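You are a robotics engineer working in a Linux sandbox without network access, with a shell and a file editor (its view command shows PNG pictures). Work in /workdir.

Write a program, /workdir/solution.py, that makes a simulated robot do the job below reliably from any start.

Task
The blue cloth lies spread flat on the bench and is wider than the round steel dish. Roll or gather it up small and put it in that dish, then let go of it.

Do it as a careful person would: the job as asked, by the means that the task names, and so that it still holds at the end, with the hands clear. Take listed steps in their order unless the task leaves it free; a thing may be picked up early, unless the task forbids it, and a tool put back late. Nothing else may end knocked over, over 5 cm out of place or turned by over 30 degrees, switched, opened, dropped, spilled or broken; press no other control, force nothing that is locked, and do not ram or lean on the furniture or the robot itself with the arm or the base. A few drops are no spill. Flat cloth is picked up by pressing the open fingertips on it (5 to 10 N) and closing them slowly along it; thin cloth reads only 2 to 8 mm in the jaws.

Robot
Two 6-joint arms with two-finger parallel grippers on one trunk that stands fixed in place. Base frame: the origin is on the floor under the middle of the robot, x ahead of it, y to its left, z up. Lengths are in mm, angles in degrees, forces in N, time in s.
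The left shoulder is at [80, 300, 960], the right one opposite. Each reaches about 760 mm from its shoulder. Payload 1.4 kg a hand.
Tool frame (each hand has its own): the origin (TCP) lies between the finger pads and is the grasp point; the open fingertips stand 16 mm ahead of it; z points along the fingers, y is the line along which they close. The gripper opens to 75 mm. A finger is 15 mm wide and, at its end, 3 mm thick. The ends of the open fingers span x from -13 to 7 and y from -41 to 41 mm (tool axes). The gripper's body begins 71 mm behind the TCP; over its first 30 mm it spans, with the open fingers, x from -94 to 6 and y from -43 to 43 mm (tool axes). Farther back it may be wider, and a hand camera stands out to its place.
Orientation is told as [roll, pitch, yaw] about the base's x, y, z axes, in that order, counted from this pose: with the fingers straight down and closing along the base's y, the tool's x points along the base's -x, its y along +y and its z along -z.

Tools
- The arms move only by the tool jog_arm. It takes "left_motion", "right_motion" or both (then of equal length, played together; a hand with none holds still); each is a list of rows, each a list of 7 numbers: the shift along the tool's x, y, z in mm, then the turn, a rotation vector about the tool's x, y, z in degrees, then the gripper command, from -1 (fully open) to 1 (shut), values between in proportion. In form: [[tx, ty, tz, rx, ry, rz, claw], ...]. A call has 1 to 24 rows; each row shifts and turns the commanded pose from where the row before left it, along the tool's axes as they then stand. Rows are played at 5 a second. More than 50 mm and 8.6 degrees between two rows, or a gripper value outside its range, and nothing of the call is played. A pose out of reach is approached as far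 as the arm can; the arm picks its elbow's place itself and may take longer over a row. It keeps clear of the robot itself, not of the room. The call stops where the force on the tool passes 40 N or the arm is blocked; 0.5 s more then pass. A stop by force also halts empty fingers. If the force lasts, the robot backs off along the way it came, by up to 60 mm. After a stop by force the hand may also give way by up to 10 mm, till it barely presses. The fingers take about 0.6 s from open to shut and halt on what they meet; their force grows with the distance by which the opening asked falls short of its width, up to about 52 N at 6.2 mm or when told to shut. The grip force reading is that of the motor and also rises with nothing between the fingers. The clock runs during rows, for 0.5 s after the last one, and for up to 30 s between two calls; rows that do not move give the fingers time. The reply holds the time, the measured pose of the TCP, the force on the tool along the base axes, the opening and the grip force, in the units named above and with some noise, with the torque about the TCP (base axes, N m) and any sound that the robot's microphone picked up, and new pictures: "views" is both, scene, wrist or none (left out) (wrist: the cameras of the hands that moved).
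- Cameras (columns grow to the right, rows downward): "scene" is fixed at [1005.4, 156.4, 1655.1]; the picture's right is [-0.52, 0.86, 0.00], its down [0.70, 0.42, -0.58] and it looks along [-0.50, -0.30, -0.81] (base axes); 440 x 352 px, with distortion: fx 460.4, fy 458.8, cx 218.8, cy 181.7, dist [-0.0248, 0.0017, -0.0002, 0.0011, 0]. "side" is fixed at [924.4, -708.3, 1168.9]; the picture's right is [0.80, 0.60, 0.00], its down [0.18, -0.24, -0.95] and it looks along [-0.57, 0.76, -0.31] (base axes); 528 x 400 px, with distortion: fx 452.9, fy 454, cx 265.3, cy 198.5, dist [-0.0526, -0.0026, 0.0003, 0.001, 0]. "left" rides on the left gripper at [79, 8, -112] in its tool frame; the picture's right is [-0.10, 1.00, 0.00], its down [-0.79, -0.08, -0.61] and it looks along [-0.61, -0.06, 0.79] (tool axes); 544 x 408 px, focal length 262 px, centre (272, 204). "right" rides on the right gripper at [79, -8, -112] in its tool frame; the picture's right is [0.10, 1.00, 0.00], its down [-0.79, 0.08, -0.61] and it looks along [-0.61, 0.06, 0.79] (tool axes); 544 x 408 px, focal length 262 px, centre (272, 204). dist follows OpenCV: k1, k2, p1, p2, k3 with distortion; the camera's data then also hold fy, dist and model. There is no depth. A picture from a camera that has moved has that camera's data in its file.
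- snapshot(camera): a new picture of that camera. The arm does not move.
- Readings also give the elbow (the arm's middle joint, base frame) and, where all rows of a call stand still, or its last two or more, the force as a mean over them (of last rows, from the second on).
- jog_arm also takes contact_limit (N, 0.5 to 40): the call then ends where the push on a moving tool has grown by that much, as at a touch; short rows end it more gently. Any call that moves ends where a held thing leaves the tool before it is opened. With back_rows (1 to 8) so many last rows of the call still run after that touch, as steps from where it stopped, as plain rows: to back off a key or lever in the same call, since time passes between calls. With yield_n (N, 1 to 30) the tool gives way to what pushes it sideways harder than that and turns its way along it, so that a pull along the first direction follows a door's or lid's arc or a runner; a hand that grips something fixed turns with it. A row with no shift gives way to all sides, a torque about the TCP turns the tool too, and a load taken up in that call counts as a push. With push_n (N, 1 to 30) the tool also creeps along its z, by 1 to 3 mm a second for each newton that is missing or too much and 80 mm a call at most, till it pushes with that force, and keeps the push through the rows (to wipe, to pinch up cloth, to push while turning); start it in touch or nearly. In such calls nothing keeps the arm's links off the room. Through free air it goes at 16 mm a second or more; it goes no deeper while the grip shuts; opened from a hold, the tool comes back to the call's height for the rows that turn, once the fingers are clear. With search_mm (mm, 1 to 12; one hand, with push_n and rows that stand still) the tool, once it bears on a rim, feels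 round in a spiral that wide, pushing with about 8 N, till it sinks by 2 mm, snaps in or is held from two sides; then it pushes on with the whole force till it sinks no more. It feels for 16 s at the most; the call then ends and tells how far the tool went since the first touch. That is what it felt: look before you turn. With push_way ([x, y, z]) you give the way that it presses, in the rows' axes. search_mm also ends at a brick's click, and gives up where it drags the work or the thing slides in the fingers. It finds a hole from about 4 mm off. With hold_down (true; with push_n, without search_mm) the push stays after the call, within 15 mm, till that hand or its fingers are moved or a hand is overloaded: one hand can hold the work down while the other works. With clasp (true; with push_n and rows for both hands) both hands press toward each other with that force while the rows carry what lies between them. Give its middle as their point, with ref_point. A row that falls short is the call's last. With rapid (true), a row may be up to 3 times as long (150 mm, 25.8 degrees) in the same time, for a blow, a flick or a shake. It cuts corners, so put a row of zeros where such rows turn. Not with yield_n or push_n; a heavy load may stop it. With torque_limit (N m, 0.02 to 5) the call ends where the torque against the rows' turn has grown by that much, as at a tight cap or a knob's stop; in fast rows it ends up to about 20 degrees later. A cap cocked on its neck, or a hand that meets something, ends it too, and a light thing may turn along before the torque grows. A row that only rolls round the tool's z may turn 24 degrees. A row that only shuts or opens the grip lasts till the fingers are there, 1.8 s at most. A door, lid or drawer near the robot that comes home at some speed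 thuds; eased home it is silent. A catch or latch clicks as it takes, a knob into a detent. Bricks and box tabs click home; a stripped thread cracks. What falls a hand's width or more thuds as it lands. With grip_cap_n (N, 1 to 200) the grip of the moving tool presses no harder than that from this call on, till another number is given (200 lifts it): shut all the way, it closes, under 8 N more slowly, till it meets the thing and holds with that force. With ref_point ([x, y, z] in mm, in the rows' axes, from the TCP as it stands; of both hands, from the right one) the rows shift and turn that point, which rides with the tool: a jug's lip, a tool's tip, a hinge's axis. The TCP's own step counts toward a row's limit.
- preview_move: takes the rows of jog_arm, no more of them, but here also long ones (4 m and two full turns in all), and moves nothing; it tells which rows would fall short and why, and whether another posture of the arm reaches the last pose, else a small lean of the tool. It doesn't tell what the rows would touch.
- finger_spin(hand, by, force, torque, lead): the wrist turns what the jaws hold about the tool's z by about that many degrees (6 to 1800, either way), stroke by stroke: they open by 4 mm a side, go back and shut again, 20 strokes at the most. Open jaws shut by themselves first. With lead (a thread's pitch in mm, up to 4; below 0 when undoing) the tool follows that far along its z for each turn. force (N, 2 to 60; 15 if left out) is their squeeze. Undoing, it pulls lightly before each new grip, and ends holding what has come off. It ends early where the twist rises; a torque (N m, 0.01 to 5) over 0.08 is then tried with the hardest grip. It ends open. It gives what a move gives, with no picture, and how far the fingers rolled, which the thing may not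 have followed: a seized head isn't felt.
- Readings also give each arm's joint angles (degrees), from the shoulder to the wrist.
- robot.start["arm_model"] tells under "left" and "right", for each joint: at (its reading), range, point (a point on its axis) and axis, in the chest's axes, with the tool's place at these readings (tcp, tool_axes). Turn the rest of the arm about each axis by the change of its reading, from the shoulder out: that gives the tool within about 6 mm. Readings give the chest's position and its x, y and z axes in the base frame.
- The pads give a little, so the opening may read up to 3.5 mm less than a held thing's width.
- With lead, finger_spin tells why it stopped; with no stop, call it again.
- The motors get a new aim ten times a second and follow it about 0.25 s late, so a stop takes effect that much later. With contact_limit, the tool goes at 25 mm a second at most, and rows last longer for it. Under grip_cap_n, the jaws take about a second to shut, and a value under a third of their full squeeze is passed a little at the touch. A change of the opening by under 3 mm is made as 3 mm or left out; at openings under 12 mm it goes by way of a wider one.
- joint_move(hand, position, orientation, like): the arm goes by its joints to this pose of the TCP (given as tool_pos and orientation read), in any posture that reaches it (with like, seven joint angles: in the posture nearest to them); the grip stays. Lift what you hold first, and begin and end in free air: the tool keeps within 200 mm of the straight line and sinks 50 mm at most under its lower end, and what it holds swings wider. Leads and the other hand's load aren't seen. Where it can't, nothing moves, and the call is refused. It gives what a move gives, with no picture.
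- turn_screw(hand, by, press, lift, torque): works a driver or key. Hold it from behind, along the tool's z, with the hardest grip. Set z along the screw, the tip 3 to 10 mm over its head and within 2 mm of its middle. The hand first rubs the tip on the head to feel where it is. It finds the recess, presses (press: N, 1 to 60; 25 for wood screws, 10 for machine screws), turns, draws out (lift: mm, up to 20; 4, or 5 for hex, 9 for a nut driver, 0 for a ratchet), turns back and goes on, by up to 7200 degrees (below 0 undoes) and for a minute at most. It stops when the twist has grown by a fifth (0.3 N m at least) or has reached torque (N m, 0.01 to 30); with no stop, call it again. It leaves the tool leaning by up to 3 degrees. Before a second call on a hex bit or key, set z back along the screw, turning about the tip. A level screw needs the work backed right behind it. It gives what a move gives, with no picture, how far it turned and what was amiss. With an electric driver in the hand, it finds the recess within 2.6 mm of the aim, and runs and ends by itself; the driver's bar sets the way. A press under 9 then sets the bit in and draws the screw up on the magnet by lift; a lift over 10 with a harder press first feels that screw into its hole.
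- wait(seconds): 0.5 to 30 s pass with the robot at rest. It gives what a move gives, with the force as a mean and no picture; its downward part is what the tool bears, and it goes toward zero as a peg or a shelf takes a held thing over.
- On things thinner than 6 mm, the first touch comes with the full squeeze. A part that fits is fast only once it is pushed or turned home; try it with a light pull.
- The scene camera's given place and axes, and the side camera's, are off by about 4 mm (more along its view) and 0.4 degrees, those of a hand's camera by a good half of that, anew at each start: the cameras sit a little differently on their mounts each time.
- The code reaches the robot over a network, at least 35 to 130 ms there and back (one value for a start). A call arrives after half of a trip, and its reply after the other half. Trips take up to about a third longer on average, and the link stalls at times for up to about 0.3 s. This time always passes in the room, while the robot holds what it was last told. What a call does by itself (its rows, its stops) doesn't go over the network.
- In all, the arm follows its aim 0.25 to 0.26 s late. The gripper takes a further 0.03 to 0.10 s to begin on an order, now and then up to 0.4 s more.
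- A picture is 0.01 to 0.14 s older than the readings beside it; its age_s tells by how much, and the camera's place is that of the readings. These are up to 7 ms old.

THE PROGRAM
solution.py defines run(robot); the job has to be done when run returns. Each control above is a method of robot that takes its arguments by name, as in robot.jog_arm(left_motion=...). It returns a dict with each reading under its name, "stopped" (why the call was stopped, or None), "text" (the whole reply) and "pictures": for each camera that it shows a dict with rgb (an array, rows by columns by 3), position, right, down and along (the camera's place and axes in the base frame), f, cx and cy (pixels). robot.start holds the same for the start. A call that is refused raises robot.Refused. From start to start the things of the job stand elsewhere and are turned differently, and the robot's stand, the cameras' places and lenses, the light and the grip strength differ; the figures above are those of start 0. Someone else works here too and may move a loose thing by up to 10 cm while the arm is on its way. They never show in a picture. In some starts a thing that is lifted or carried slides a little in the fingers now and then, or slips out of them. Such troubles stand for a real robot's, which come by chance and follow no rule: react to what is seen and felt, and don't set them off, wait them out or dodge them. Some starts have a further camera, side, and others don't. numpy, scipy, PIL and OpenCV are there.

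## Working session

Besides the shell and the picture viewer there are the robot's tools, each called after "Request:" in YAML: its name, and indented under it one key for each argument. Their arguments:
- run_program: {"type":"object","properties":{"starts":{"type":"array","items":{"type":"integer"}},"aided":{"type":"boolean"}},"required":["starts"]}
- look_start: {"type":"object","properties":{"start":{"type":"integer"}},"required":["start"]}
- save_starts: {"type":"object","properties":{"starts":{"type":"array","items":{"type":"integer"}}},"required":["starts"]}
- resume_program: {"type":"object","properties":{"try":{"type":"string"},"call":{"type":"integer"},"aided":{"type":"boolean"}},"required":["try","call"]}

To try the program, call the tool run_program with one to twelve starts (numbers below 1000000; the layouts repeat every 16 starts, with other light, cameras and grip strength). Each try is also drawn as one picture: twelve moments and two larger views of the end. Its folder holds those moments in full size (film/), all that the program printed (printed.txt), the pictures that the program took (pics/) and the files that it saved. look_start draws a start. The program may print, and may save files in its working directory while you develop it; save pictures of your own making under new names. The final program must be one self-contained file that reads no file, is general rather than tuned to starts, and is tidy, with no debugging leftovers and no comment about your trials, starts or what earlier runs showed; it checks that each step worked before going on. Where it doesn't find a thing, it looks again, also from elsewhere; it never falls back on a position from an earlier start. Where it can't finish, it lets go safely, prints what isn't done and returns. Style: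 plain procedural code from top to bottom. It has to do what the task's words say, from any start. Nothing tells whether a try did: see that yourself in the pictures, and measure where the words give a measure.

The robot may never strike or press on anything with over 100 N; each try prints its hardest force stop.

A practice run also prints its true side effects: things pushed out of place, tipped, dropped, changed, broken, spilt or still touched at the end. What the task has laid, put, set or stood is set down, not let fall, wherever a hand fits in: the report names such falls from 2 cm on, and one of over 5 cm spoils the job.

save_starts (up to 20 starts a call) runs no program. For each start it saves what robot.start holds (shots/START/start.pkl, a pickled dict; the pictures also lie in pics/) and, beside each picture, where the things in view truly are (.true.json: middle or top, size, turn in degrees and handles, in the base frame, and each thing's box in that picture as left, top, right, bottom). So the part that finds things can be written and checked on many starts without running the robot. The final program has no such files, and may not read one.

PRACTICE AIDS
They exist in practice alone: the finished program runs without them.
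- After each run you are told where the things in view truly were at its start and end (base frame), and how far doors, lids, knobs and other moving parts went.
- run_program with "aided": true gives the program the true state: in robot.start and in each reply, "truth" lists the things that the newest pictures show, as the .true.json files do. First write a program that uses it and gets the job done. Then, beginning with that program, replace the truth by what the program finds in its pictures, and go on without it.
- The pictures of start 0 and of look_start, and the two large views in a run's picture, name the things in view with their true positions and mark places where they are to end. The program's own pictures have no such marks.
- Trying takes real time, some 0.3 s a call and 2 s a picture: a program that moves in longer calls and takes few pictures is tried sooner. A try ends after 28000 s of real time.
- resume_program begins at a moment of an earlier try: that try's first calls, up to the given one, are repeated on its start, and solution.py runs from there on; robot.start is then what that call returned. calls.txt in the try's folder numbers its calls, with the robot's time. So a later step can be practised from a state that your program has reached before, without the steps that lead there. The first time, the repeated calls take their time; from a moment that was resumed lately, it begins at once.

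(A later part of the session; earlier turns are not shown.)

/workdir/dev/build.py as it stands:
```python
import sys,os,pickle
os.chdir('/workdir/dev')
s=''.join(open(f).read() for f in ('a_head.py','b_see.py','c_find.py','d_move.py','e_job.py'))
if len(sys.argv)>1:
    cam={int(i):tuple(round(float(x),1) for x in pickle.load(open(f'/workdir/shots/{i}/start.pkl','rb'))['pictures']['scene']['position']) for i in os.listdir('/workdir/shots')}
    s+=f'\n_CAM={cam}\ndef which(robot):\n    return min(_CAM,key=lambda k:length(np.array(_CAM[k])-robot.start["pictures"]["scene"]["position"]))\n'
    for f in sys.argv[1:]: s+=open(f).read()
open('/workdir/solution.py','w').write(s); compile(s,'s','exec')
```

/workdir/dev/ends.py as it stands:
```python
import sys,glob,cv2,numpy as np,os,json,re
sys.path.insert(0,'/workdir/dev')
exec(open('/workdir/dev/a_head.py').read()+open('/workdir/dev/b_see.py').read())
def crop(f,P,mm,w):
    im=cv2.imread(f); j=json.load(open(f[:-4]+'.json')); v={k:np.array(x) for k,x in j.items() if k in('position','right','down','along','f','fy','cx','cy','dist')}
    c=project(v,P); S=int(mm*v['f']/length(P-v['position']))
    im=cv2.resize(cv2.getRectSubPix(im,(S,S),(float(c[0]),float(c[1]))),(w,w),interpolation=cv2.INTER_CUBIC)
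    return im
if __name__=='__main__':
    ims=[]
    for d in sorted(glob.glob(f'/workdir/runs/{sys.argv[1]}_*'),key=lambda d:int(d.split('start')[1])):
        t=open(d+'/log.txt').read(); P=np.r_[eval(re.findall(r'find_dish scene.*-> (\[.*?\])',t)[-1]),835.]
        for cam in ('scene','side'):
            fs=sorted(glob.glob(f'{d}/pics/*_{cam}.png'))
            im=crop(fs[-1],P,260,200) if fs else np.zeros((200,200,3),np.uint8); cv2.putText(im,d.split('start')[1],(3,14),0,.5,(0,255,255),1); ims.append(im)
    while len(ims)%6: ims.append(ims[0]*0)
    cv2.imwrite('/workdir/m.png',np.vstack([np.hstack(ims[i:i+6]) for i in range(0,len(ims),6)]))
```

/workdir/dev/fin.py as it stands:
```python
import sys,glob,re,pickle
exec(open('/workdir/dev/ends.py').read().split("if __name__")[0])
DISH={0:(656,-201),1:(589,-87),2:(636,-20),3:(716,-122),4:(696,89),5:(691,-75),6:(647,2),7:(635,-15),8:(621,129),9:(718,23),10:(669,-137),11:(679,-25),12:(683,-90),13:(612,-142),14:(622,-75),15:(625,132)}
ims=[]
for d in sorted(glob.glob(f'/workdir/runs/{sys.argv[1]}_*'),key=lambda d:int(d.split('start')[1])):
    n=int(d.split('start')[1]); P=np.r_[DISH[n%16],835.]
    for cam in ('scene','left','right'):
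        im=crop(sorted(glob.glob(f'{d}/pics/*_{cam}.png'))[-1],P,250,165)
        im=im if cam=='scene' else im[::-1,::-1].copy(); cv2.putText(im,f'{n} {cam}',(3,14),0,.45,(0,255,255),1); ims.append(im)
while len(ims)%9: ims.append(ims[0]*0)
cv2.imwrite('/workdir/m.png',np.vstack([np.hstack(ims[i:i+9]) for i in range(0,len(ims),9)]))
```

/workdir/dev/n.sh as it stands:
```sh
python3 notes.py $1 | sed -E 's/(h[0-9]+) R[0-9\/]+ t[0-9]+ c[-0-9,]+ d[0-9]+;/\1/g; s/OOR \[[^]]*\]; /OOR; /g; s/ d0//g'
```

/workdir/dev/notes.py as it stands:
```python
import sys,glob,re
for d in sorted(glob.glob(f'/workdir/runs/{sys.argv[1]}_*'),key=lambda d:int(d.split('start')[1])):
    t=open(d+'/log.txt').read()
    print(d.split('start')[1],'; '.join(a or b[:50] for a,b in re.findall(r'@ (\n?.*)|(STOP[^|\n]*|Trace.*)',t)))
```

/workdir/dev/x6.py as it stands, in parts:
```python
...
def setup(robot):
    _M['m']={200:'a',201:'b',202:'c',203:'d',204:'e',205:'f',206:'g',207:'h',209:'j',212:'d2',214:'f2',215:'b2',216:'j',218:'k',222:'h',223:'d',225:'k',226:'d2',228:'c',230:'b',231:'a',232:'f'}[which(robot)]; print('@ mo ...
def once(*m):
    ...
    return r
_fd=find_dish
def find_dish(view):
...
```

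```bash
cd /workdir/dev; cat ../runs/030_start201/printed.txt | tail -30; cat log.py; cat x11.py
```

```text
AttributeError: 'dict' object has no attribute 'camera'


# ======== development wrapper
import io, contextlib, time, pickle, traceback
def _truth(r, name):
    for t in r.get('truth') or []:
        if name in t['name']: return t
_last = {}
def _rep(job):
    t = _truth(job.reading, 'cloth'); dd = _truth(job.reading, 'dish') or _last.get('d')
    if dd: _last['d'] = dd; _last.setdefault('d0',np.array(dd['centre'][:2]))
    if t and dd:
        d = np.array(dd['centre']) * [1, 1, 0]; c = np.array(t['centre'])
        o = d if length((c - d)[:2]) < 90 else c * [1, 1, 0]
        f = lambda K: ' '.join('%d/%d' % (np.hypot(*(np.array(k) - o)[:2]), k[2]) for k in K)
        return ' | c %s rel %s top %d open %.2f r %s own %s dish %s' % (c.astype(int).tolist(), (c - d)[:2].astype(int).tolist(), t['top_z'], t['lies_open'], f(t['corners']), f(t['own_corners']), np.int32(dd['centre']).tolist())
    return ''
def _fmt(x):
    if isinstance(x, np.ndarray): return str(np.round(x).astype(int).tolist()) if x.size < 5 else 'cells(%s,%d)'%(_fmt(x.mean(0)),len(x)*4)
    if isinstance(x, SimpleNamespace): return 'spill(%d,<%d)' % (x.over, np.degrees(np.arctan2(x.way[1],x.way[0]))) if hasattr(x, 'over') else ('dish=' + _fmt(x.dish))
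    if isinstance(x, dict): return x.get('name', 'dict')
    if isinstance(x, (list, tuple)): return '(' + ','.join(_fmt(k) for k in x[:3]) + ')'
    if isinstance(x, float): return '%.1f' % x
    return str(x)
def _trace(name):
    f = globals()[name]
    def g(*a, **k):
        out = f(*a, **k); print('*', name, ' '.join(_fmt(x) for x in a), '->', _fmt(out)); return out
    globals()[name] = g
_play = play
def play(job, hand, rows):
    ok = _play(job, hand, rows); r = job.reading
    print('  %s t%.0f n%d aim %s at %s tilt %d F %s gap %.1f/%d %s' % (hand[0], r['clock'], len(rows), _fmt(job.aim[hand][0]), _fmt(np.array(r[hand + '_tool_pos'])), -r[hand + '_orientation'][1], _fmt(np.array(r[hand + '_ft_force'])), r[hand + '_finger_gap'], r[hand + '_grasp_force'], ('STOP ' + str(r['stopped'])) if r['stopped'] else 'OOR' if 'out of reach' in r['text'] else '') + _rep(job))
    if 'out of reach' in r['text']: print('@ OOR', [l for l in r['text'].split('\n') if 'out of reach' in l])
    _last['job']=job
    return ok
_ms=measure_spill
def measure_spill(view,dish,**kw):
    s=_ms(view,dish,**kw); job=_last.get('job'); t=job and _truth(job.reading,'cloth'); dd=_last.get('d')
    if job and job.cloth_state!='spread':
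        tag=('h' if 1 in job.claw.values() else 'F' if view['name'] not in HANDS else view['name'][0].upper()+'w')+'%d'%(s.over+73)
        if t and dd and view['name'] not in HANDS:
            d=np.array(dd['centre']); K=np.array(t['corners']+t['own_corners']); r=length(K[:,:2]-d[:2]); k=np.argmax(r)
            tag+=' R%d/%d t%d c%d,%d d%d'%(r[k],K[k,2]-800,t['top_z']-800,*(np.array(t['centre'][:2])-d[:2]),length(d[:2]-_last['d0']))
            if r[k]>170: tag='heap'
        print('@',tag)
    return s
def _mark(name,tag):
    f=globals()[name]
    def g(job,*a):
        print('@',tag+(' %s%.0f'%(a[0][0],job.reading[a[0]+'_finger_gap']) if name=='deliver' else '')); return f(job,*a)
    globals()[name]=g
_mark('deliver','GO')
def _share(job,hand):
    view = look(job, hand)
    position, axes = tool_pose(job.reading, hand)
    half = job.reading[hand + "_finger_gap"] / 2
    tips = position + box_corners((0,), (-half, half), (TIPS_AHEAD,)) @ axes.T
    under_tips = silhouette(view, [np.vstack([rod_points(tip, tip - [0, 0, 25], 10) for tip in tips])])
    s=np.sum(view["blue"] & under_tips)/np.sum(under_tips); print('# share %.2f claw %.1f'%(s,job.claw[hand])); return s>0.2
cloth_on_fingers=_share
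import inspect as _i
def _fd(job):
    job.view = look(job, job.camera)
    edges, clear = edges_from_above(job.view)
    known_edges, wall = job.dish_pattern
    whole = np.sum(known_edges**2)
    in_view = slide(clear, length(known_edges)**2)
    agreement = slide(edges[..., 0], known_edges[..., 0]) + slide(edges[..., 1], known_edges[..., 1])
    scores = 2 * agreement / (in_view + slide(length(edges)**2, wall) + 0.2 * whole)
    distance = length(GRID - job.dish)
    place, score = best_cell(scores * (distance < 130))
    unmoved = scores[distance < 2].max()
    print('# follow %.2f other %.2f seen %.2f'%(unmoved,(scores*(distance<130)*(distance>12)).max(),in_view[distance < 2].max()/whole))
    if score > max(0.5, unmoved + 0.2):
        print('@ JUMP',_fmt(place-job.dish)); job.dish = place
        return True
    ok=unmoved > 0.3 or in_view[distance < 2].max() < 0.3 * whole
    if not ok: print('@ LOST')
    return ok
follow_dish=_fd
_run = run
def run(robot):
    b = io.StringIO()
    try:
        with contextlib.redirect_stdout(b):
            if 'setup' in globals(): setup(robot)
            for n in ('find_dish','follow_dish','find_spread_cloth','find_crumpled_cloth','cloth_moved','measure_spill','choose_pinch','handover_spot','cloth_on_fingers','pick_up','lower_over','cross_sight_lines','wind_in','set_down'):
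                if n in globals(): _trace(n)
            _run(robot)
    except Exception as e:
        b.write(traceback.format_exc())
    finally: open('log.txt', 'w').write(b.getvalue())
    print(b.getvalue().strip().split('\n')[-1][:60])

HEAP_GAPS=(48.,48.,32.)
```

```bash
cd /workdir/dev; cat ../runs/030_start201/log.txt | tail -30
```

```text
@ mode b
  l t3 n14 aim [360, 300, 960] at [357, 300, 958] tilt 19 F [-4, -1, -1] gap 74.9/0  | c [674, 349, 803] rel [-44, 326] top 805 open 1.00 r 165/803 171/803 166/804 162/803 own 171/803 166/804 162/803 165/803 dish [718, 23, 821]
  r t7 n15 aim [360, -300, 960] at [357, -299, 963] tilt 20 F [-2, 1, 0] gap 74.9/0  | c [674, 349, 803] rel [-44, 326] top 805 open 1.00 r 165/803 171/803 166/804 162/803 own 171/803 166/804 162/803 165/803 dish [718, 23, 821]
Traceback (most recent call last):
  File "solution.py", line 940, in run
    _run(robot)
    ~~~~^^^^^^^
  File "solution.py", line 798, in run
    gather_into_dish(job)
    ~~~~~~~~~~~~~~~~^^^^^
  File "solution.py", line 758, in gather_into_dish
    cells = survey(job)
  File "solution.py", line 589, in survey
    job.dish, camera = search(job, "dish", find_dish)
                       ~~~~~~^^^^^^^^^^^^^^^^^^^^^^^^
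  File "solution.py", line 569, in search
    found = find(look(job, camera))
  File "solution.py", line 878, in g
    out = f(*a, **k); print('*', name, ' '.join(_fmt(x) for x in a), '->', _fmt(out)); return out
  File "solution.py", line 841, in find_dish
    return _fd(view)
  File "solution.py", line 914, in _fd
    job.view = look(job, job.camera)
                         ^^^^^^^^^^
AttributeError: 'dict' object has no attribute 'camera'
```

```bash
cd /workdir/dev; sed -i 's/_fd=find_dish/_fdi=find_dish/; s/return _fd(view)/return _fdi(view)/' x6.py; sed -i "s/232:'f'}\[which(robot)\]/232:'f'}.get(which(robot),'j')/" x6.py; python3 build.py x6.py log.py; ls ../shots | tr '\n' ' '
```

```text
0 1 10 1000 1001 1002 1003 1004 1005 1006 1007 1008 1009 1010 1011 1012 1013 1014 1015 1016 1017 1018 1019 11 113 12 129 13 14 145 15 161 17 177 193 2 200 201 202 203 204 205 206 207 208 210 211 212 213 214 215 216 217 218 219 220 221 222 223 224 226 227 228 229 230 231 232 233 234 235 236 237 238 239 240 242 3 33 4 49 5 52020 52021 52022 52023 52024 52025 52026 52027 52028 52029 52030 52031 52032 52033 52034 52035 52036 52037 52038 52039 6 65 7 730040 730041 730042 730043 730044 730045 730046 730047 730048 730049 730050 730051 730052 730053 730054 730055 730056 730057 730058 730059 8 81 9 97 
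```

Request:
run_program:
  starts: [201,202,203,205,206,207,209,212,214,215,218,222]
  aided: true

```text
start 201: the program ran to its end; ended at 117 s after 66 calls; force stops 0; side effects: none; picture: runs/031_start201/film.png
truly, at the start (base frame, mm): microfibre cloth middle [674.0, 349.0, 803.0], its own corners [[544.0, 461.0, 803.0], [560.0, 228.0, 804.0], [796.0, 242.0, 803.0], [781.0, 475.0, 803.0]], 100% lying open; steel parts dish middle [718.0, 23.0, 821.0], turned -138.0 degrees
truly, at the end (base frame, mm): microfibre cloth middle [724.0, 17.0, 838.0], its own corners [[683.0, -10.0, 823.0], [696.0, -16.0, 817.0], [729.0, 5.0, 816.0], [712.0, 69.0, 821.0]], 23% lying open; steel parts dish middle [718.0, 23.0, 821.0], turned -138.0 degrees
truly, parts that move: right bench drawer slides from 0 (shut) to 605 (open) mm: 0 at the start, 0 to 0 on the way, 0 at the end; tester switch slides from 0 (shut) to 22 (open) mm: 0 at the start, 0 to 0 on the way, 0 at the end
The cloth lies gathered in the dish.

start 202: the program ran to its end; ended at 217 s after 121 calls; force stops 0; side effects: none; picture: runs/031_start202/film.png
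truly, at the start (base frame, mm): microfibre cloth middle [660.0, 251.0, 803.0], its own corners [[543.0, 376.0, 803.0], [533.0, 142.0, 804.0], [770.0, 131.0, 803.0], [779.0, 364.0, 803.0]], 100% lying open; steel parts dish middle [669.0, -137.0, 821.0], turned 59.0 degrees
truly, at the end (base frame, mm): microfibre cloth middle [670.0, -139.0, 834.0], its own corners [[668.0, -134.0, 817.0], [698.0, -188.0, 817.0], [670.0, -145.0, 817.0], [612.0, -120.0, 822.0]], 24% lying open; steel parts dish middle [669.0, -137.0, 821.0], turned 59.0 degrees
truly, parts that move: tester switch slides from 0 (shut) to 22 (open) mm: 0 at the start, 0 to 0 on the way, 0 at the end; right bench drawer slides from 0 (shut) to 605 (open) mm: 0 at the start, 0 to 0 on the way, 0 at the end
The cloth lies gathered in the dish.

start 203: the program ran to its end; ended at 115 s after 65 calls; force stops 0; side effects: none; picture: runs/031_start203/film.png
truly, at the start (base frame, mm): microfibre cloth middle [704.0, 217.0, 803.0], its own corners [[588.0, 343.0, 803.0], [576.0, 110.0, 804.0], [812.0, 95.0, 803.0], [824.0, 329.0, 803.0]], 100% lying open; steel parts dish middle [679.0, -25.0, 821.0], turned -164.0 degrees
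truly, at the end (base frame, mm): microfibre cloth middle [674.0, -25.0, 837.0], its own corners [[648.0, -69.0, 817.0], [672.0, -30.0, 816.0], [681.0, -41.0, 816.0], [712.0, -15.0, 817.0]], 24% lying open; steel parts dish middle [679.0, -25.0, 821.0], turned -164.0 degrees
truly, parts that move: tester switch slides from 0 (shut) to 22 (open) mm: 0 at the start, 0 to 0 on the way, 0 at the end; right bench drawer slides from 0 (shut) to 605 (open) mm: 0 at the start, 0 to 0 on the way, 0 at the end
The cloth lies gathered in the dish.

start 205: the program ran to its end; ended at 152 s after 76 calls; force stops 0; side effects: none; picture: runs/031_start205/film.png
truly, at the start (base frame, mm): microfibre cloth middle [597.0, 261.0, 803.0], its own corners [[468.0, 373.0, 803.0], [483.0, 140.0, 804.0], [719.0, 153.0, 803.0], [704.0, 386.0, 803.0]], 100% lying open; steel parts dish middle [612.0, -142.0, 821.0], turned -74.0 degrees
truly, at the end (base frame, mm): microfibre cloth middle [609.0, -145.0, 835.0], its own corners [[555.0, -127.0, 818.0], [618.0, -184.0, 816.0], [647.0, -162.0, 818.0], [618.0, -123.0, 816.0]], 23% lying open; steel parts dish middle [612.0, -142.0, 821.0], turned -74.0 degrees
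truly, parts that move: right bench drawer slides from 0 (shut) to 605 (open) mm: 0 at the start, 0 to 0 on the way, 0 at the end; tester switch slides from 0 (shut) to 22 (open) mm: 0 at the start, 0 to 0 on the way, 0 at the end
The cloth lies gathered in the dish.

start 206: the program ran to its end; ended at 162 s after 89 calls; force stops 0; side effects: none; picture: runs/031_start206/film.png
truly, at the start (base frame, mm): microfibre cloth middle [704.0, 223.0, 803.0], its own corners [[591.0, 352.0, 803.0], [574.0, 119.0, 804.0], [810.0, 99.0, 803.0], [827.0, 333.0, 803.0]], 100% lying open; steel parts dish middle [622.0, -75.0, 821.0], turned 24.0 degrees
truly, at the end (base frame, mm): microfibre cloth middle [627.0, -76.0, 835.0], its own corners [[579.0, -111.0, 821.0], [630.0, -149.0, 845.0], [584.0, -126.0, 828.0], [591.0, -47.0, 818.0]], 23% lying open; steel parts dish middle [622.0, -75.0, 821.0], turned 24.0 degrees
truly, parts that move: right bench drawer slides from 0 (shut) to 605 (open) mm: 0 at the start, 0 to 0 on the way, 0 at the end; tester switch slides from 0 (shut) to 22 (open) mm: 0 at the start, 0 to 0 on the way, 0 at the end
The cloth lies gathered in the dish.

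start 207: the program ran to its end; ended at 112 s after 72 calls; force stops 0; side effects: none; picture: runs/031_start207/film.png
truly, at the start (base frame, mm): microfibre cloth middle [618.0, 337.0, 803.0], its own corners [[488.0, 448.0, 803.0], [505.0, 215.0, 804.0], [741.0, 231.0, 803.0], [724.0, 464.0, 803.0]], 100% lying open; steel parts dish middle [625.0, 132.0, 821.0], turned 163.0 degrees
truly, at the end (base frame, mm): microfibre cloth middle [625.0, 134.0, 834.0], its own corners [[577.0, 175.0, 832.0], [613.0, 90.0, 817.0], [668.0, 80.0, 856.0], [624.0, 193.0, 823.0]], 25% lying open; steel parts dish middle [625.0, 132.0, 821.0], turned 163.0 degrees
truly, parts that move: tester switch slides from 0 (shut) to 22 (open) mm: 0 at the start, 0 to 0 on the way, 0 at the end; right bench drawer slides from 0 (shut) to 605 (open) mm: 0 at the start, 0 to 0 on the way, 0 at the end
The cloth lies gathered in the dish.

start 209: the program ran to its end; ended at 108 s after 60 calls; force stops 0; side effects: none; picture: runs/031_start209/film.png
truly, at the start (base frame, mm): microfibre cloth middle [646.0, 172.0, 803.0], its own corners [[541.0, 307.0, 803.0], [509.0, 76.0, 804.0], [744.0, 42.0, 803.0], [775.0, 274.0, 803.0]], 100% lying open; steel parts dish middle [589.0, -87.0, 821.0], turned 122.0 degrees
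truly, at the end (base frame, mm): microfibre cloth middle [586.0, -86.0, 834.0], its own corners [[521.0, -79.0, 841.0], [584.0, -137.0, 817.0], [640.0, -67.0, 817.0], [526.0, -77.0, 826.0]], 23% lying open; steel parts dish middle [589.0, -87.0, 821.0], turned 122.0 degrees
truly, parts that move: right bench drawer slides from 0 (shut) to 605 (open) mm: 0 at the start, 0 to 0 on the way, 0 at the end; tester switch slides from 0 (shut) to 22 (open) mm: 0 at the start, 0 to 0 on the way, 0 at the end
The cloth lies gathered in the dish.

start 212: the program ran to its end; ended at 268 s after 143 calls; force stops 0; side effects: none; picture: runs/031_start212/film.png
truly, at the start (base frame, mm): microfibre cloth middle [660.0, 313.0, 803.0], its own corners [[532.0, 427.0, 803.0], [543.0, 193.0, 804.0], [780.0, 203.0, 803.0], [768.0, 437.0, 803.0]], 100% lying open; steel parts dish middle [696.0, 89.0, 821.0], turned 98.0 degrees
truly, at the end (base frame, mm): microfibre cloth middle [700.0, 81.0, 834.0], its own corners [[631.0, 91.0, 834.0], [654.0, 135.0, 853.0], [739.0, 119.0, 817.0], [714.0, 59.0, 817.0]], 24% lying open; steel parts dish middle [696.0, 89.0, 821.0], turned 98.0 degrees
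truly, parts that move: right bench drawer slides from 0 (shut) to 605 (open) mm: 0 at the start, 0 to 0 on the way, 0 at the end; tester switch slides from 0 (shut) to 22 (open) mm: 0 at the start, 0 to 0 on the way, 0 at the end
The cloth lies gathered in the dish.

start 214: the program ran to its end; ended at 118 s after 58 calls; force stops 0; side effects: none; picture: runs/031_start214/film.png
truly, at the start (base frame, mm): microfibre cloth middle [648.0, 243.0, 803.0], its own corners [[526.0, 363.0, 803.0], [526.0, 129.0, 804.0], [762.0, 128.0, 803.0], [762.0, 362.0, 803.0]], 100% lying open; steel parts dish middle [647.0, 2.0, 821.0], turned 46.0 degrees
truly, at the end (base frame, mm): microfibre cloth middle [661.0, 6.0, 834.0], its own corners [[606.0, -32.0, 826.0], [661.0, -60.0, 817.0], [704.0, -43.0, 824.0], [627.0, 48.0, 818.0]], 23% lying open; steel parts dish middle [660.0, -1.0, 821.0], turned 41.0 degrees
truly, parts that move: right bench drawer slides from 0 (shut) to 605 (open) mm: 0 at the start, 0 to 0 on the way, 0 at the end; tester switch slides from 0 (shut) to 22 (open) mm: 0 at the start, 0 to 0 on the way, 0 at the end
The cloth lies gathered in the dish.

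start 215: the program ran to its end; ended at 110 s after 66 calls; force stops 0; side effects: none; picture: runs/031_start215/film.png
truly, at the start (base frame, mm): microfibre cloth middle [604.0, 340.0, 803.0], its own corners [[471.0, 448.0, 803.0], [494.0, 215.0, 804.0], [729.0, 237.0, 803.0], [706.0, 469.0, 803.0]], 100% lying open; steel parts dish middle [635.0, -15.0, 821.0], turned 19.0 degrees; bench steel scourer middle [793.0, 317.0, 818.0]; sponge middle [807.0, 185.0, 816.0]
truly, at the end (base frame, mm): microfibre cloth middle [620.0, -15.0, 836.0], its own corners [[614.0, -71.0, 818.0], [656.0, -65.0, 825.0], [673.0, 7.0, 817.0], [657.0, 18.0, 817.0]], 22% lying open; steel parts dish middle [635.0, -15.0, 821.0], turned 19.0 degrees
truly, parts that move: right bench drawer slides from 0 (shut) to 605 (open) mm: 0 at the start, 0 to 0 on the way, 0 at the end; tester switch slides from 0 (shut) to 22 (open) mm: 0 at the start, 0 to 0 on the way, 0 at the end
The cloth lies gathered in the dish.

start 218: the program ran to its end; ended at 119 s after 68 calls; force stops 0; side effects: none; picture: runs/031_start218/film.png
truly, at the start (base frame, mm): microfibre cloth middle [660.0, 251.0, 803.0], its own corners [[543.0, 376.0, 803.0], [533.0, 142.0, 804.0], [770.0, 131.0, 803.0], [779.0, 364.0, 803.0]], 100% lying open; steel parts dish middle [669.0, -137.0, 821.0], turned 59.0 degrees
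truly, at the end (base frame, mm): microfibre cloth middle [668.0, -130.0, 836.0], its own corners [[657.0, -191.0, 835.0], [636.0, -171.0, 816.0], [710.0, -166.0, 824.0], [644.0, -145.0, 816.0]], 24% lying open; steel parts dish middle [669.0, -137.0, 821.0], turned 59.0 degrees
truly, parts that move: tester switch slides from 0 (shut) to 22 (open) mm: 0 at the start, 0 to 0 on the way, 0 at the end; right bench drawer slides from 0 (shut) to 605 (open) mm: 0 at the start, 0 to 0 on the way, 0 at the end
The cloth lies gathered in the dish.

start 222: the program ran to its end; ended at 132 s after 77 calls; force stops 0; side effects: none; picture: runs/031_start222/film.png
truly, at the start (base frame, mm): microfibre cloth middle [704.0, 223.0, 803.0], its own corners [[591.0, 352.0, 803.0], [574.0, 119.0, 804.0], [810.0, 100.0, 803.0], [827.0, 333.0, 803.0]], 100% lying open; steel parts dish middle [622.0, -75.0, 821.0], turned 24.0 degrees
truly, at the end (base frame, mm): microfibre cloth middle [615.0, -83.0, 834.0], its own corners [[610.0, -38.0, 817.0], [635.0, -135.0, 821.0], [647.0, -133.0, 829.0], [622.0, -34.0, 818.0]], 22% lying open; steel parts dish middle [622.0, -75.0, 821.0], turned 24.0 degrees
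truly, parts that move: tester switch slides from 0 (shut) to 22 (open) mm: 0 at the start, 0 to 0 on the way, 0 at the end; right bench drawer slides from 0 (shut) to 605 (open) mm: 0 at the start, 0 to 0 on the way, 0 at the end
The cloth lies gathered in the dish.
```

```bash
cd /workdir/dev; sh n.sh 031; python3 fin.py 031; python3 build.py
```

```text
201 mode b; GO l6; DROP; GO l12; h68 F69 R72/50 t82 c6,-6; Lw71; Rw77; F69 R72/50 t82 c6,-6
202 mode c; GO l8; GO r11; DROP; GO r10; h77 F79 R107/34 t73 c-16,-11; GO r8; h77 F80 R74/58 t66 c1,-2; Lw73; Rw78; F80 R74/58 t66 c1,-2
203 mode d; GO l4; DROP; GO l9; h67 F77 R75/58 t70 c-5,0; Lw69; Rw72; F77 R75/58 t70 c-5,0
205 mode f; GO l7; GO r6; JUMP [40, -60]; MOVED; h71 F70 R73/53 t69 c-3,-3; Lw70; Rw68; F71 R73/53 t69 c-3,-3
206 mode g; GO l6; h77 F80 R77/59 t70 c-10,-11; GO r14; h74 OOR; F73 R74/45 t73 c5,-1; Lw71; Rw71; F73 R74/45 t73 c5,-1
207 mode h; GO l8; h69 F69 R69/46 t71 c0,2; Lw68; Rw69; F69 R69/46 t71 c0,2
209 mode j; GO l4; h71 F72 R70/46 t66 c-3,1; Lw71; Rw71; F72 R70/46 t66 c-3,1
212 mode d2; GO l7; DROP; GO l5; h77 F80 R94/53 t67 c-11,-3; GO l8; h85 h76 OOR; F82 R86/62 t66 c1,-2; GO l5; h68 OOR; F68 R70/47 t68 c4,-8; Lw74; Rw72; F69 R70/47 t68 c4,-8
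214 mode f2; GO l8; JUMP [-58, -2]; MOVED; h71 F70 R71/52 t68 c1,7 d13; Lw74; Rw73; F70 R71/52 t68 c1,7 d13
215 mode b2; GO l7; DROP; GO l8; h70 F70 R81/56 t68 c-15,0; Lw76; Rw70; F70 R81/56 t68 c-15,0
218 mode k; GO l4; GO r4; h72 F71 R68/46 t79 c-1,7; Lw71; Rw69; F71 R68/46 t79 c-1,7
222 mode h; GO l9; h68 F69 R67/46 t67 c-7,-8; Lw69; Rw70; F69 R67/46 t67 c-7,-8
```

View /workdir/m.png

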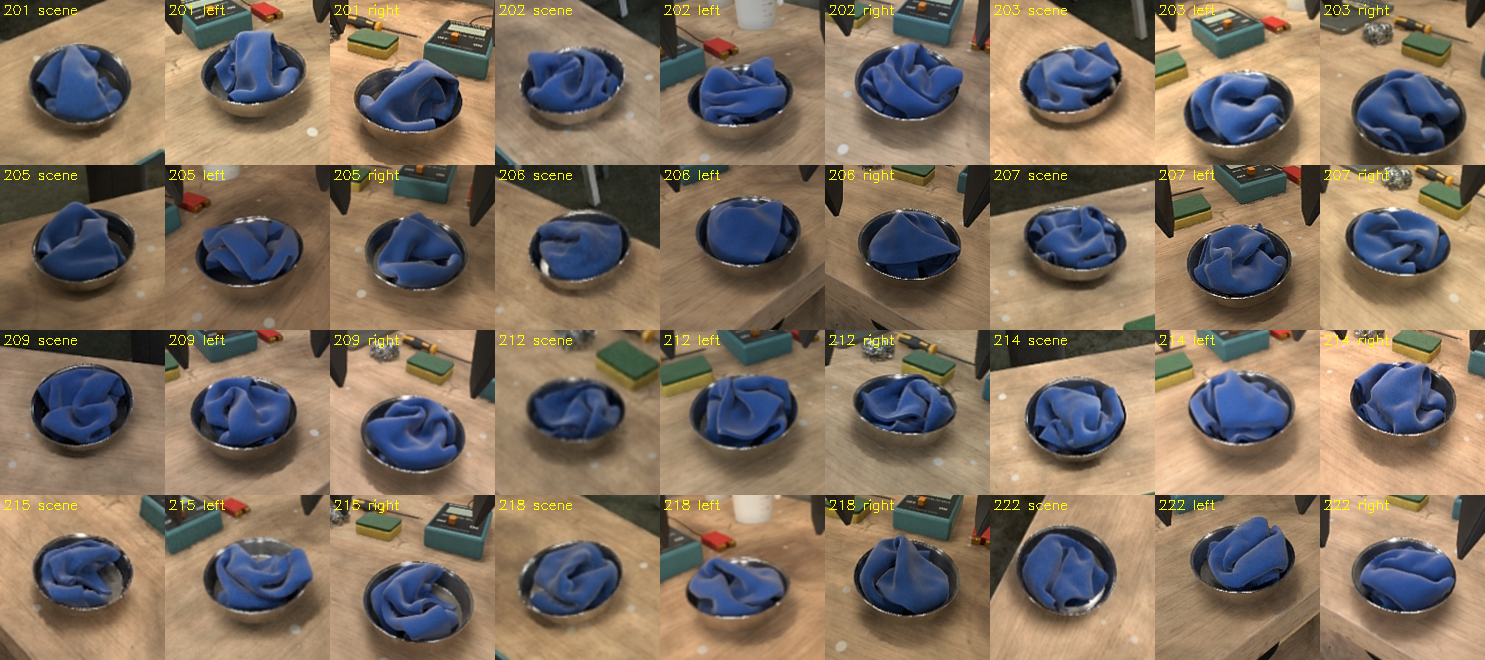

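```bash
cd /workdir; python3 - <<'E'
import ast,re,collections
s=open('solution.py').read()
t=ast.parse(s)
names=collections.Counter(n.id for n in ast.walk(t) if isinstance(n,ast.Name) and isinstance(n.ctx,ast.Load))
for n in t.body:
    if isinstance(n,(ast.FunctionDef,ast.ClassDef)) and not names[n.name]: print('unused',n.name)
    if isinstance(n,ast.Assign):
        for k in ast.walk(n.targets[0]):
            if isinstance(k,ast.Name) and not names[k.id]: print('unused',k.id)
for f in ast.walk(t):
    if isinstance(f,ast.FunctionDef):
        st={n.id for n in ast.walk(f) if isinstance(n,ast.Name) and isinstance(n.ctx,ast.Store)}|{a.arg for a in f.args.args}
        ld={n.id for n in ast.walk(f) if isinstance(n,ast.Name) and isinstance(n.ctx,ast.Load)}
        if st-ld-{'_'}: print(f.name,st-ld)
print(max(map(len,s.split('\n'))), re.findall(r'truth|open\(|pickle|debug|TODO',s))
E
cmp solution.py dev/v2_solution.py && echo same; md5sum solution.py
```

```text
unused run
113 []
same
0f54447cc2043bf914c109f143169c6a  solution.py
```

Request:
run_program:
  starts: [600,601,602,603,604,605,606,607,608,609,610,611]

```text
start 600: the program ran to its end; ended at 90 s after 50 calls; force stops 0; side effects: none; picture: runs/032_start600/film.png
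truly, at the start (base frame, mm): microfibre cloth middle [603.0, 346.0, 803.0], its own corners [[471.0, 455.0, 803.0], [492.0, 222.0, 804.0], [728.0, 242.0, 803.0], [707.0, 475.0, 803.0]], 100% lying open; steel parts dish middle [621.0, 129.0, 821.0], turned -148.0 degrees
truly, at the end (base frame, mm): microfibre cloth middle [613.0, 121.0, 835.0], its own corners [[562.0, 105.0, 832.0], [639.0, 90.0, 817.0], [678.0, 96.0, 838.0], [564.0, 105.0, 824.0]], 22% lying open; steel parts dish middle [621.0, 129.0, 821.0], turned -148.0 degrees
truly, parts that move: right bench drawer slides from 0 (shut) to 605 (open) mm: 0 at the start, 0 to 0 on the way, 0 at the end; tester switch slides from 0 (shut) to 22 (open) mm: 0 at the start, 0 to 0 on the way, 0 at the end
The cloth lies gathered in the dish.

start 601: the program ran to its end; ended at 95 s after 50 calls; force stops 0; side effects: none; picture: runs/032_start601/film.png
truly, at the start (base frame, mm): microfibre cloth middle [674.0, 349.0, 803.0], its own corners [[544.0, 461.0, 803.0], [560.0, 228.0, 804.0], [796.0, 242.0, 803.0], [781.0, 475.0, 803.0]], 100% lying open; steel parts dish middle [718.0, 23.0, 821.0], turned -138.0 degrees
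truly, at the end (base frame, mm): microfibre cloth middle [722.0, 22.0, 835.0], its own corners [[660.0, -12.0, 842.0], [718.0, -33.0, 818.0], [774.0, -9.0, 831.0], [671.0, 69.0, 838.0]], 24% lying open; steel parts dish middle [718.0, 23.0, 821.0], turned -138.0 degrees
truly, parts that move: right bench drawer slides from 0 (shut) to 605 (open) mm: 0 at the start, 0 to 0 on the way, 0 at the end; tester switch slides from 0 (shut) to 22 (open) mm: 0 at the start, 0 to 0 on the way, 0 at the end
The cloth lies gathered in the dish.

start 602: the program ran to its end; ended at 120 s after 68 calls; force stops 0; side effects: none; picture: runs/032_start602/film.png
truly, at the start (base frame, mm): microfibre cloth middle [660.0, 251.0, 803.0], its own corners [[543.0, 376.0, 803.0], [533.0, 142.0, 804.0], [770.0, 131.0, 803.0], [779.0, 364.0, 803.0]], 100% lying open; steel parts dish middle [669.0, -137.0, 821.0], turned 59.0 degrees
truly, at the end (base frame, mm): microfibre cloth middle [676.0, -138.0, 835.0], its own corners [[643.0, -180.0, 818.0], [676.0, -184.0, 817.0], [635.0, -134.0, 817.0], [643.0, -93.0, 818.0]], 23% lying open; steel parts dish middle [669.0, -137.0, 821.0], turned 59.0 degrees
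truly, parts that move: tester switch slides from 0 (shut) to 22 (open) mm: 0 at the start, 0 to 0 on the way, 0 at the end; right bench drawer slides from 0 (shut) to 605 (open) mm: 0 at the start, 0 to 0 on the way, 0 at the end
The cloth lies gathered in the dish.

start 603: the program ran to its end; ended at 89 s after 50 calls; force stops 0; side effects: none; picture: runs/032_start603/film.png
truly, at the start (base frame, mm): microfibre cloth middle [704.0, 217.0, 803.0], its own corners [[588.0, 343.0, 803.0], [576.0, 110.0, 804.0], [812.0, 95.0, 803.0], [824.0, 329.0, 803.0]], 100% lying open; steel parts dish middle [679.0, -25.0, 821.0], turned -164.0 degrees
truly, at the end (base frame, mm): microfibre cloth middle [681.0, -21.0, 837.0], its own corners [[614.0, -19.0, 835.0], [677.0, -85.0, 818.0], [672.0, -85.0, 823.0], [699.0, 38.0, 835.0]], 23% lying open; steel parts dish middle [679.0, -25.0, 821.0], turned -164.0 degrees
truly, parts that move: tester switch slides from 0 (shut) to 22 (open) mm: 0 at the start, 0 to 0 on the way, 0 at the end; right bench drawer slides from 0 (shut) to 605 (open) mm: 0 at the start, 0 to 0 on the way, 0 at the end
The cloth lies gathered in the dish.

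start 604: the program ran to its end; ended at 111 s after 68 calls; force stops 0; side effects: none; picture: runs/032_start604/film.png
truly, at the start (base frame, mm): microfibre cloth middle [696.0, 229.0, 803.0], its own corners [[580.0, 355.0, 803.0], [569.0, 121.0, 804.0], [805.0, 108.0, 803.0], [816.0, 342.0, 803.0]], 100% lying open; steel parts dish middle [683.0, -90.0, 821.0], turned 6.0 degrees
truly, at the end (base frame, mm): microfibre cloth middle [683.0, -87.0, 835.0], its own corners [[651.0, -140.0, 817.0], [628.0, -127.0, 835.0], [742.0, -75.0, 822.0], [681.0, -53.0, 817.0]], 22% lying open; steel parts dish middle [683.0, -90.0, 821.0], turned 6.0 degrees
truly, parts that move: tester switch slides from 0 (shut) to 22 (open) mm: 0 at the start, 0 to 0 on the way, 0 at the end; right bench drawer slides from 0 (shut) to 605 (open) mm: 0 at the start, 0 to 0 on the way, 0 at the end
The cloth lies gathered in the dish.

start 605: the program ran to its end; ended at 114 s after 70 calls; force stops 0; side effects: none; picture: runs/032_start605/film.png
truly, at the start (base frame, mm): microfibre cloth middle [597.0, 261.0, 803.0], its own corners [[468.0, 373.0, 803.0], [483.0, 140.0, 804.0], [719.0, 153.0, 803.0], [704.0, 386.0, 803.0]], 100% lying open; steel parts dish middle [612.0, -142.0, 821.0], turned -74.0 degrees
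truly, at the end (base frame, mm): microfibre cloth middle [614.0, -141.0, 835.0], its own corners [[605.0, -176.0, 817.0], [629.0, -180.0, 816.0], [677.0, -138.0, 829.0], [592.0, -85.0, 820.0]], 27% lying open; steel parts dish middle [612.0, -142.0, 821.0], turned -74.0 degrees
truly, parts that move: right bench drawer slides from 0 (shut) to 605 (open) mm: 0 at the start, 0 to 0 on the way, 0 at the end; tester switch slides from 0 (shut) to 22 (open) mm: 0 at the start, 0 to 0 on the way, 0 at the end
The cloth lies gathered in the dish.

start 606: the program ran to its end; ended at 172 s after 93 calls; force stops 0; side effects: none; picture: runs/032_start606/film.png
truly, at the start (base frame, mm): microfibre cloth middle [704.0, 223.0, 803.0], its own corners [[591.0, 352.0, 803.0], [574.0, 119.0, 804.0], [810.0, 99.0, 803.0], [827.0, 333.0, 803.0]], 100% lying open; steel parts dish middle [622.0, -75.0, 821.0], turned 24.0 degrees
truly, at the end (base frame, mm): microfibre cloth middle [627.0, -74.0, 836.0], its own corners [[581.0, -117.0, 817.0], [573.0, -107.0, 818.0], [591.0, -96.0, 817.0], [587.0, -109.0, 816.0]], 22% lying open; steel parts dish middle [622.0, -75.0, 821.0], turned 24.0 degrees
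truly, parts that move: right bench drawer slides from 0 (shut) to 605 (open) mm: 0 at the start, 0 to 0 on the way, 0 at the end; tester switch slides from 0 (shut) to 22 (open) mm: 0 at the start, 0 to 0 on the way, 0 at the end
The cloth lies gathered in the dish.

start 607: the program ran to its end; ended at 173 s after 95 calls; force stops 0; side effects: none; picture: runs/032_start607/film.png
truly, at the start (base frame, mm): microfibre cloth middle [618.0, 337.0, 803.0], its own corners [[488.0, 448.0, 803.0], [505.0, 215.0, 804.0], [741.0, 231.0, 803.0], [724.0, 464.0, 803.0]], 100% lying open; steel parts dish middle [625.0, 132.0, 821.0], turned 163.0 degrees
truly, at the end (base frame, mm): microfibre cloth middle [624.0, 134.0, 836.0], its own corners [[652.0, 126.0, 818.0], [635.0, 77.0, 817.0], [660.0, 108.0, 817.0], [659.0, 158.0, 817.0]], 25% lying open; steel parts dish middle [625.0, 132.0, 821.0], turned 163.0 degrees
truly, parts that move: tester switch slides from 0 (shut) to 22 (open) mm: 0 at the start, 0 to 0 on the way, 0 at the end; right bench drawer slides from 0 (shut) to 605 (open) mm: 0 at the start, 0 to 0 on the way, 0 at the end
The cloth lies gathered in the dish.

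start 608: the program ran to its end; ended at 115 s after 70 calls; force stops 0; side effects: none; picture: runs/032_start608/film.png
truly, at the start (base frame, mm): microfibre cloth middle [641.0, 191.0, 803.0], its own corners [[526.0, 319.0, 803.0], [512.0, 85.0, 804.0], [748.0, 69.0, 803.0], [762.0, 303.0, 803.0]], 100% lying open; steel parts dish middle [656.0, -201.0, 821.0], turned 5.0 degrees
truly, at the end (base frame, mm): microfibre cloth middle [666.0, -198.0, 835.0], its own corners [[593.0, -194.0, 829.0], [611.0, -228.0, 816.0], [697.0, -204.0, 817.0], [638.0, -140.0, 834.0]], 25% lying open; steel parts dish middle [656.0, -201.0, 821.0], turned 5.0 degrees
truly, parts that move: right bench drawer slides from 0 (shut) to 605 (open) mm: 0 at the start, 0 to 0 on the way, 0 at the end; tester switch slides from 0 (shut) to 22 (open) mm: 0 at the start, 0 to 0 on the way, 0 at the end
The cloth lies gathered in the dish.

start 609: the program ran to its end; ended at 87 s after 50 calls; force stops 0; side effects: none; picture: runs/032_start609/film.png
truly, at the start (base frame, mm): microfibre cloth middle [646.0, 172.0, 803.0], its own corners [[541.0, 307.0, 803.0], [509.0, 76.0, 804.0], [744.0, 42.0, 803.0], [775.0, 273.0, 803.0]], 100% lying open; steel parts dish middle [589.0, -87.0, 821.0], turned 122.0 degrees
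truly, at the end (base frame, mm): microfibre cloth middle [586.0, -93.0, 833.0], its own corners [[527.0, -89.0, 825.0], [569.0, -146.0, 824.0], [629.0, -129.0, 817.0], [585.0, -40.0, 818.0]], 25% lying open; steel parts dish middle [589.0, -87.0, 821.0], turned 122.0 degrees
truly, parts that move: right bench drawer slides from 0 (shut) to 605 (open) mm: 0 at the start, 0 to 0 on the way, 0 at the end; tester switch slides from 0 (shut) to 22 (open) mm: 0 at the start, 0 to 0 on the way, 0 at the end
The cloth lies gathered in the dish.

start 610: the program ran to its end; ended at 157 s after 87 calls; force stops 0; side effects: none; picture: runs/032_start610/film.png
truly, at the start (base frame, mm): microfibre cloth middle [639.0, 238.0, 803.0], its own corners [[520.0, 361.0, 803.0], [515.0, 127.0, 804.0], [752.0, 121.0, 803.0], [756.0, 354.0, 803.0]], 100% lying open; steel parts dish middle [636.0, -20.0, 821.0], turned -17.0 degrees; bench steel scourer middle [825.0, 193.0, 818.0]
truly, at the end (base frame, mm): microfibre cloth middle [646.0, -21.0, 835.0], its own corners [[624.0, -27.0, 822.0], [618.0, -22.0, 821.0], [593.0, -61.0, 825.0], [630.0, 41.0, 828.0]], 25% lying open; steel parts dish middle [636.0, -20.0, 821.0], turned -17.0 degrees
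truly, parts that move: right bench drawer slides from 0 (shut) to 605 (open) mm: 0 at the start, 0 to 0 on the way, 0 at the end; tester switch slides from 0 (shut) to 22 (open) mm: 0 at the start, 0 to 0 on the way, 0 at the end
The cloth lies gathered in the dish.

start 611: the program ran to its end; ended at 114 s after 68 calls; force stops 0; side effects: none; picture: runs/032_start611/film.png
truly, at the start (base frame, mm): microfibre cloth middle [700.0, 252.0, 803.0], its own corners [[577.0, 371.0, 803.0], [579.0, 137.0, 804.0], [816.0, 138.0, 803.0], [813.0, 372.0, 803.0]], 100% lying open; steel parts dish middle [716.0, -122.0, 821.0], turned 7.0 degrees
truly, at the end (base frame, mm): microfibre cloth middle [718.0, -122.0, 835.0], its own corners [[704.0, -177.0, 817.0], [704.0, -195.0, 856.0], [773.0, -156.0, 862.0], [715.0, -146.0, 818.0]], 23% lying open; steel parts dish middle [716.0, -122.0, 821.0], turned 7.0 degrees
truly, parts that move: right bench drawer slides from 0 (shut) to 605 (open) mm: 0 at the start, 0 to 0 on the way, 0 at the end; tester switch slides from 0 (shut) to 22 (open) mm: 0 at the start, 0 to 0 on the way, 0 at the end
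The cloth lies gathered in the dish.
```

```bash
cd /workdir/dev; python3 fin.py 032; cat ../runs/032_*/printed.txt | sort | uniq -c
```

```text
     12 The cloth lies gathered in the dish.
```

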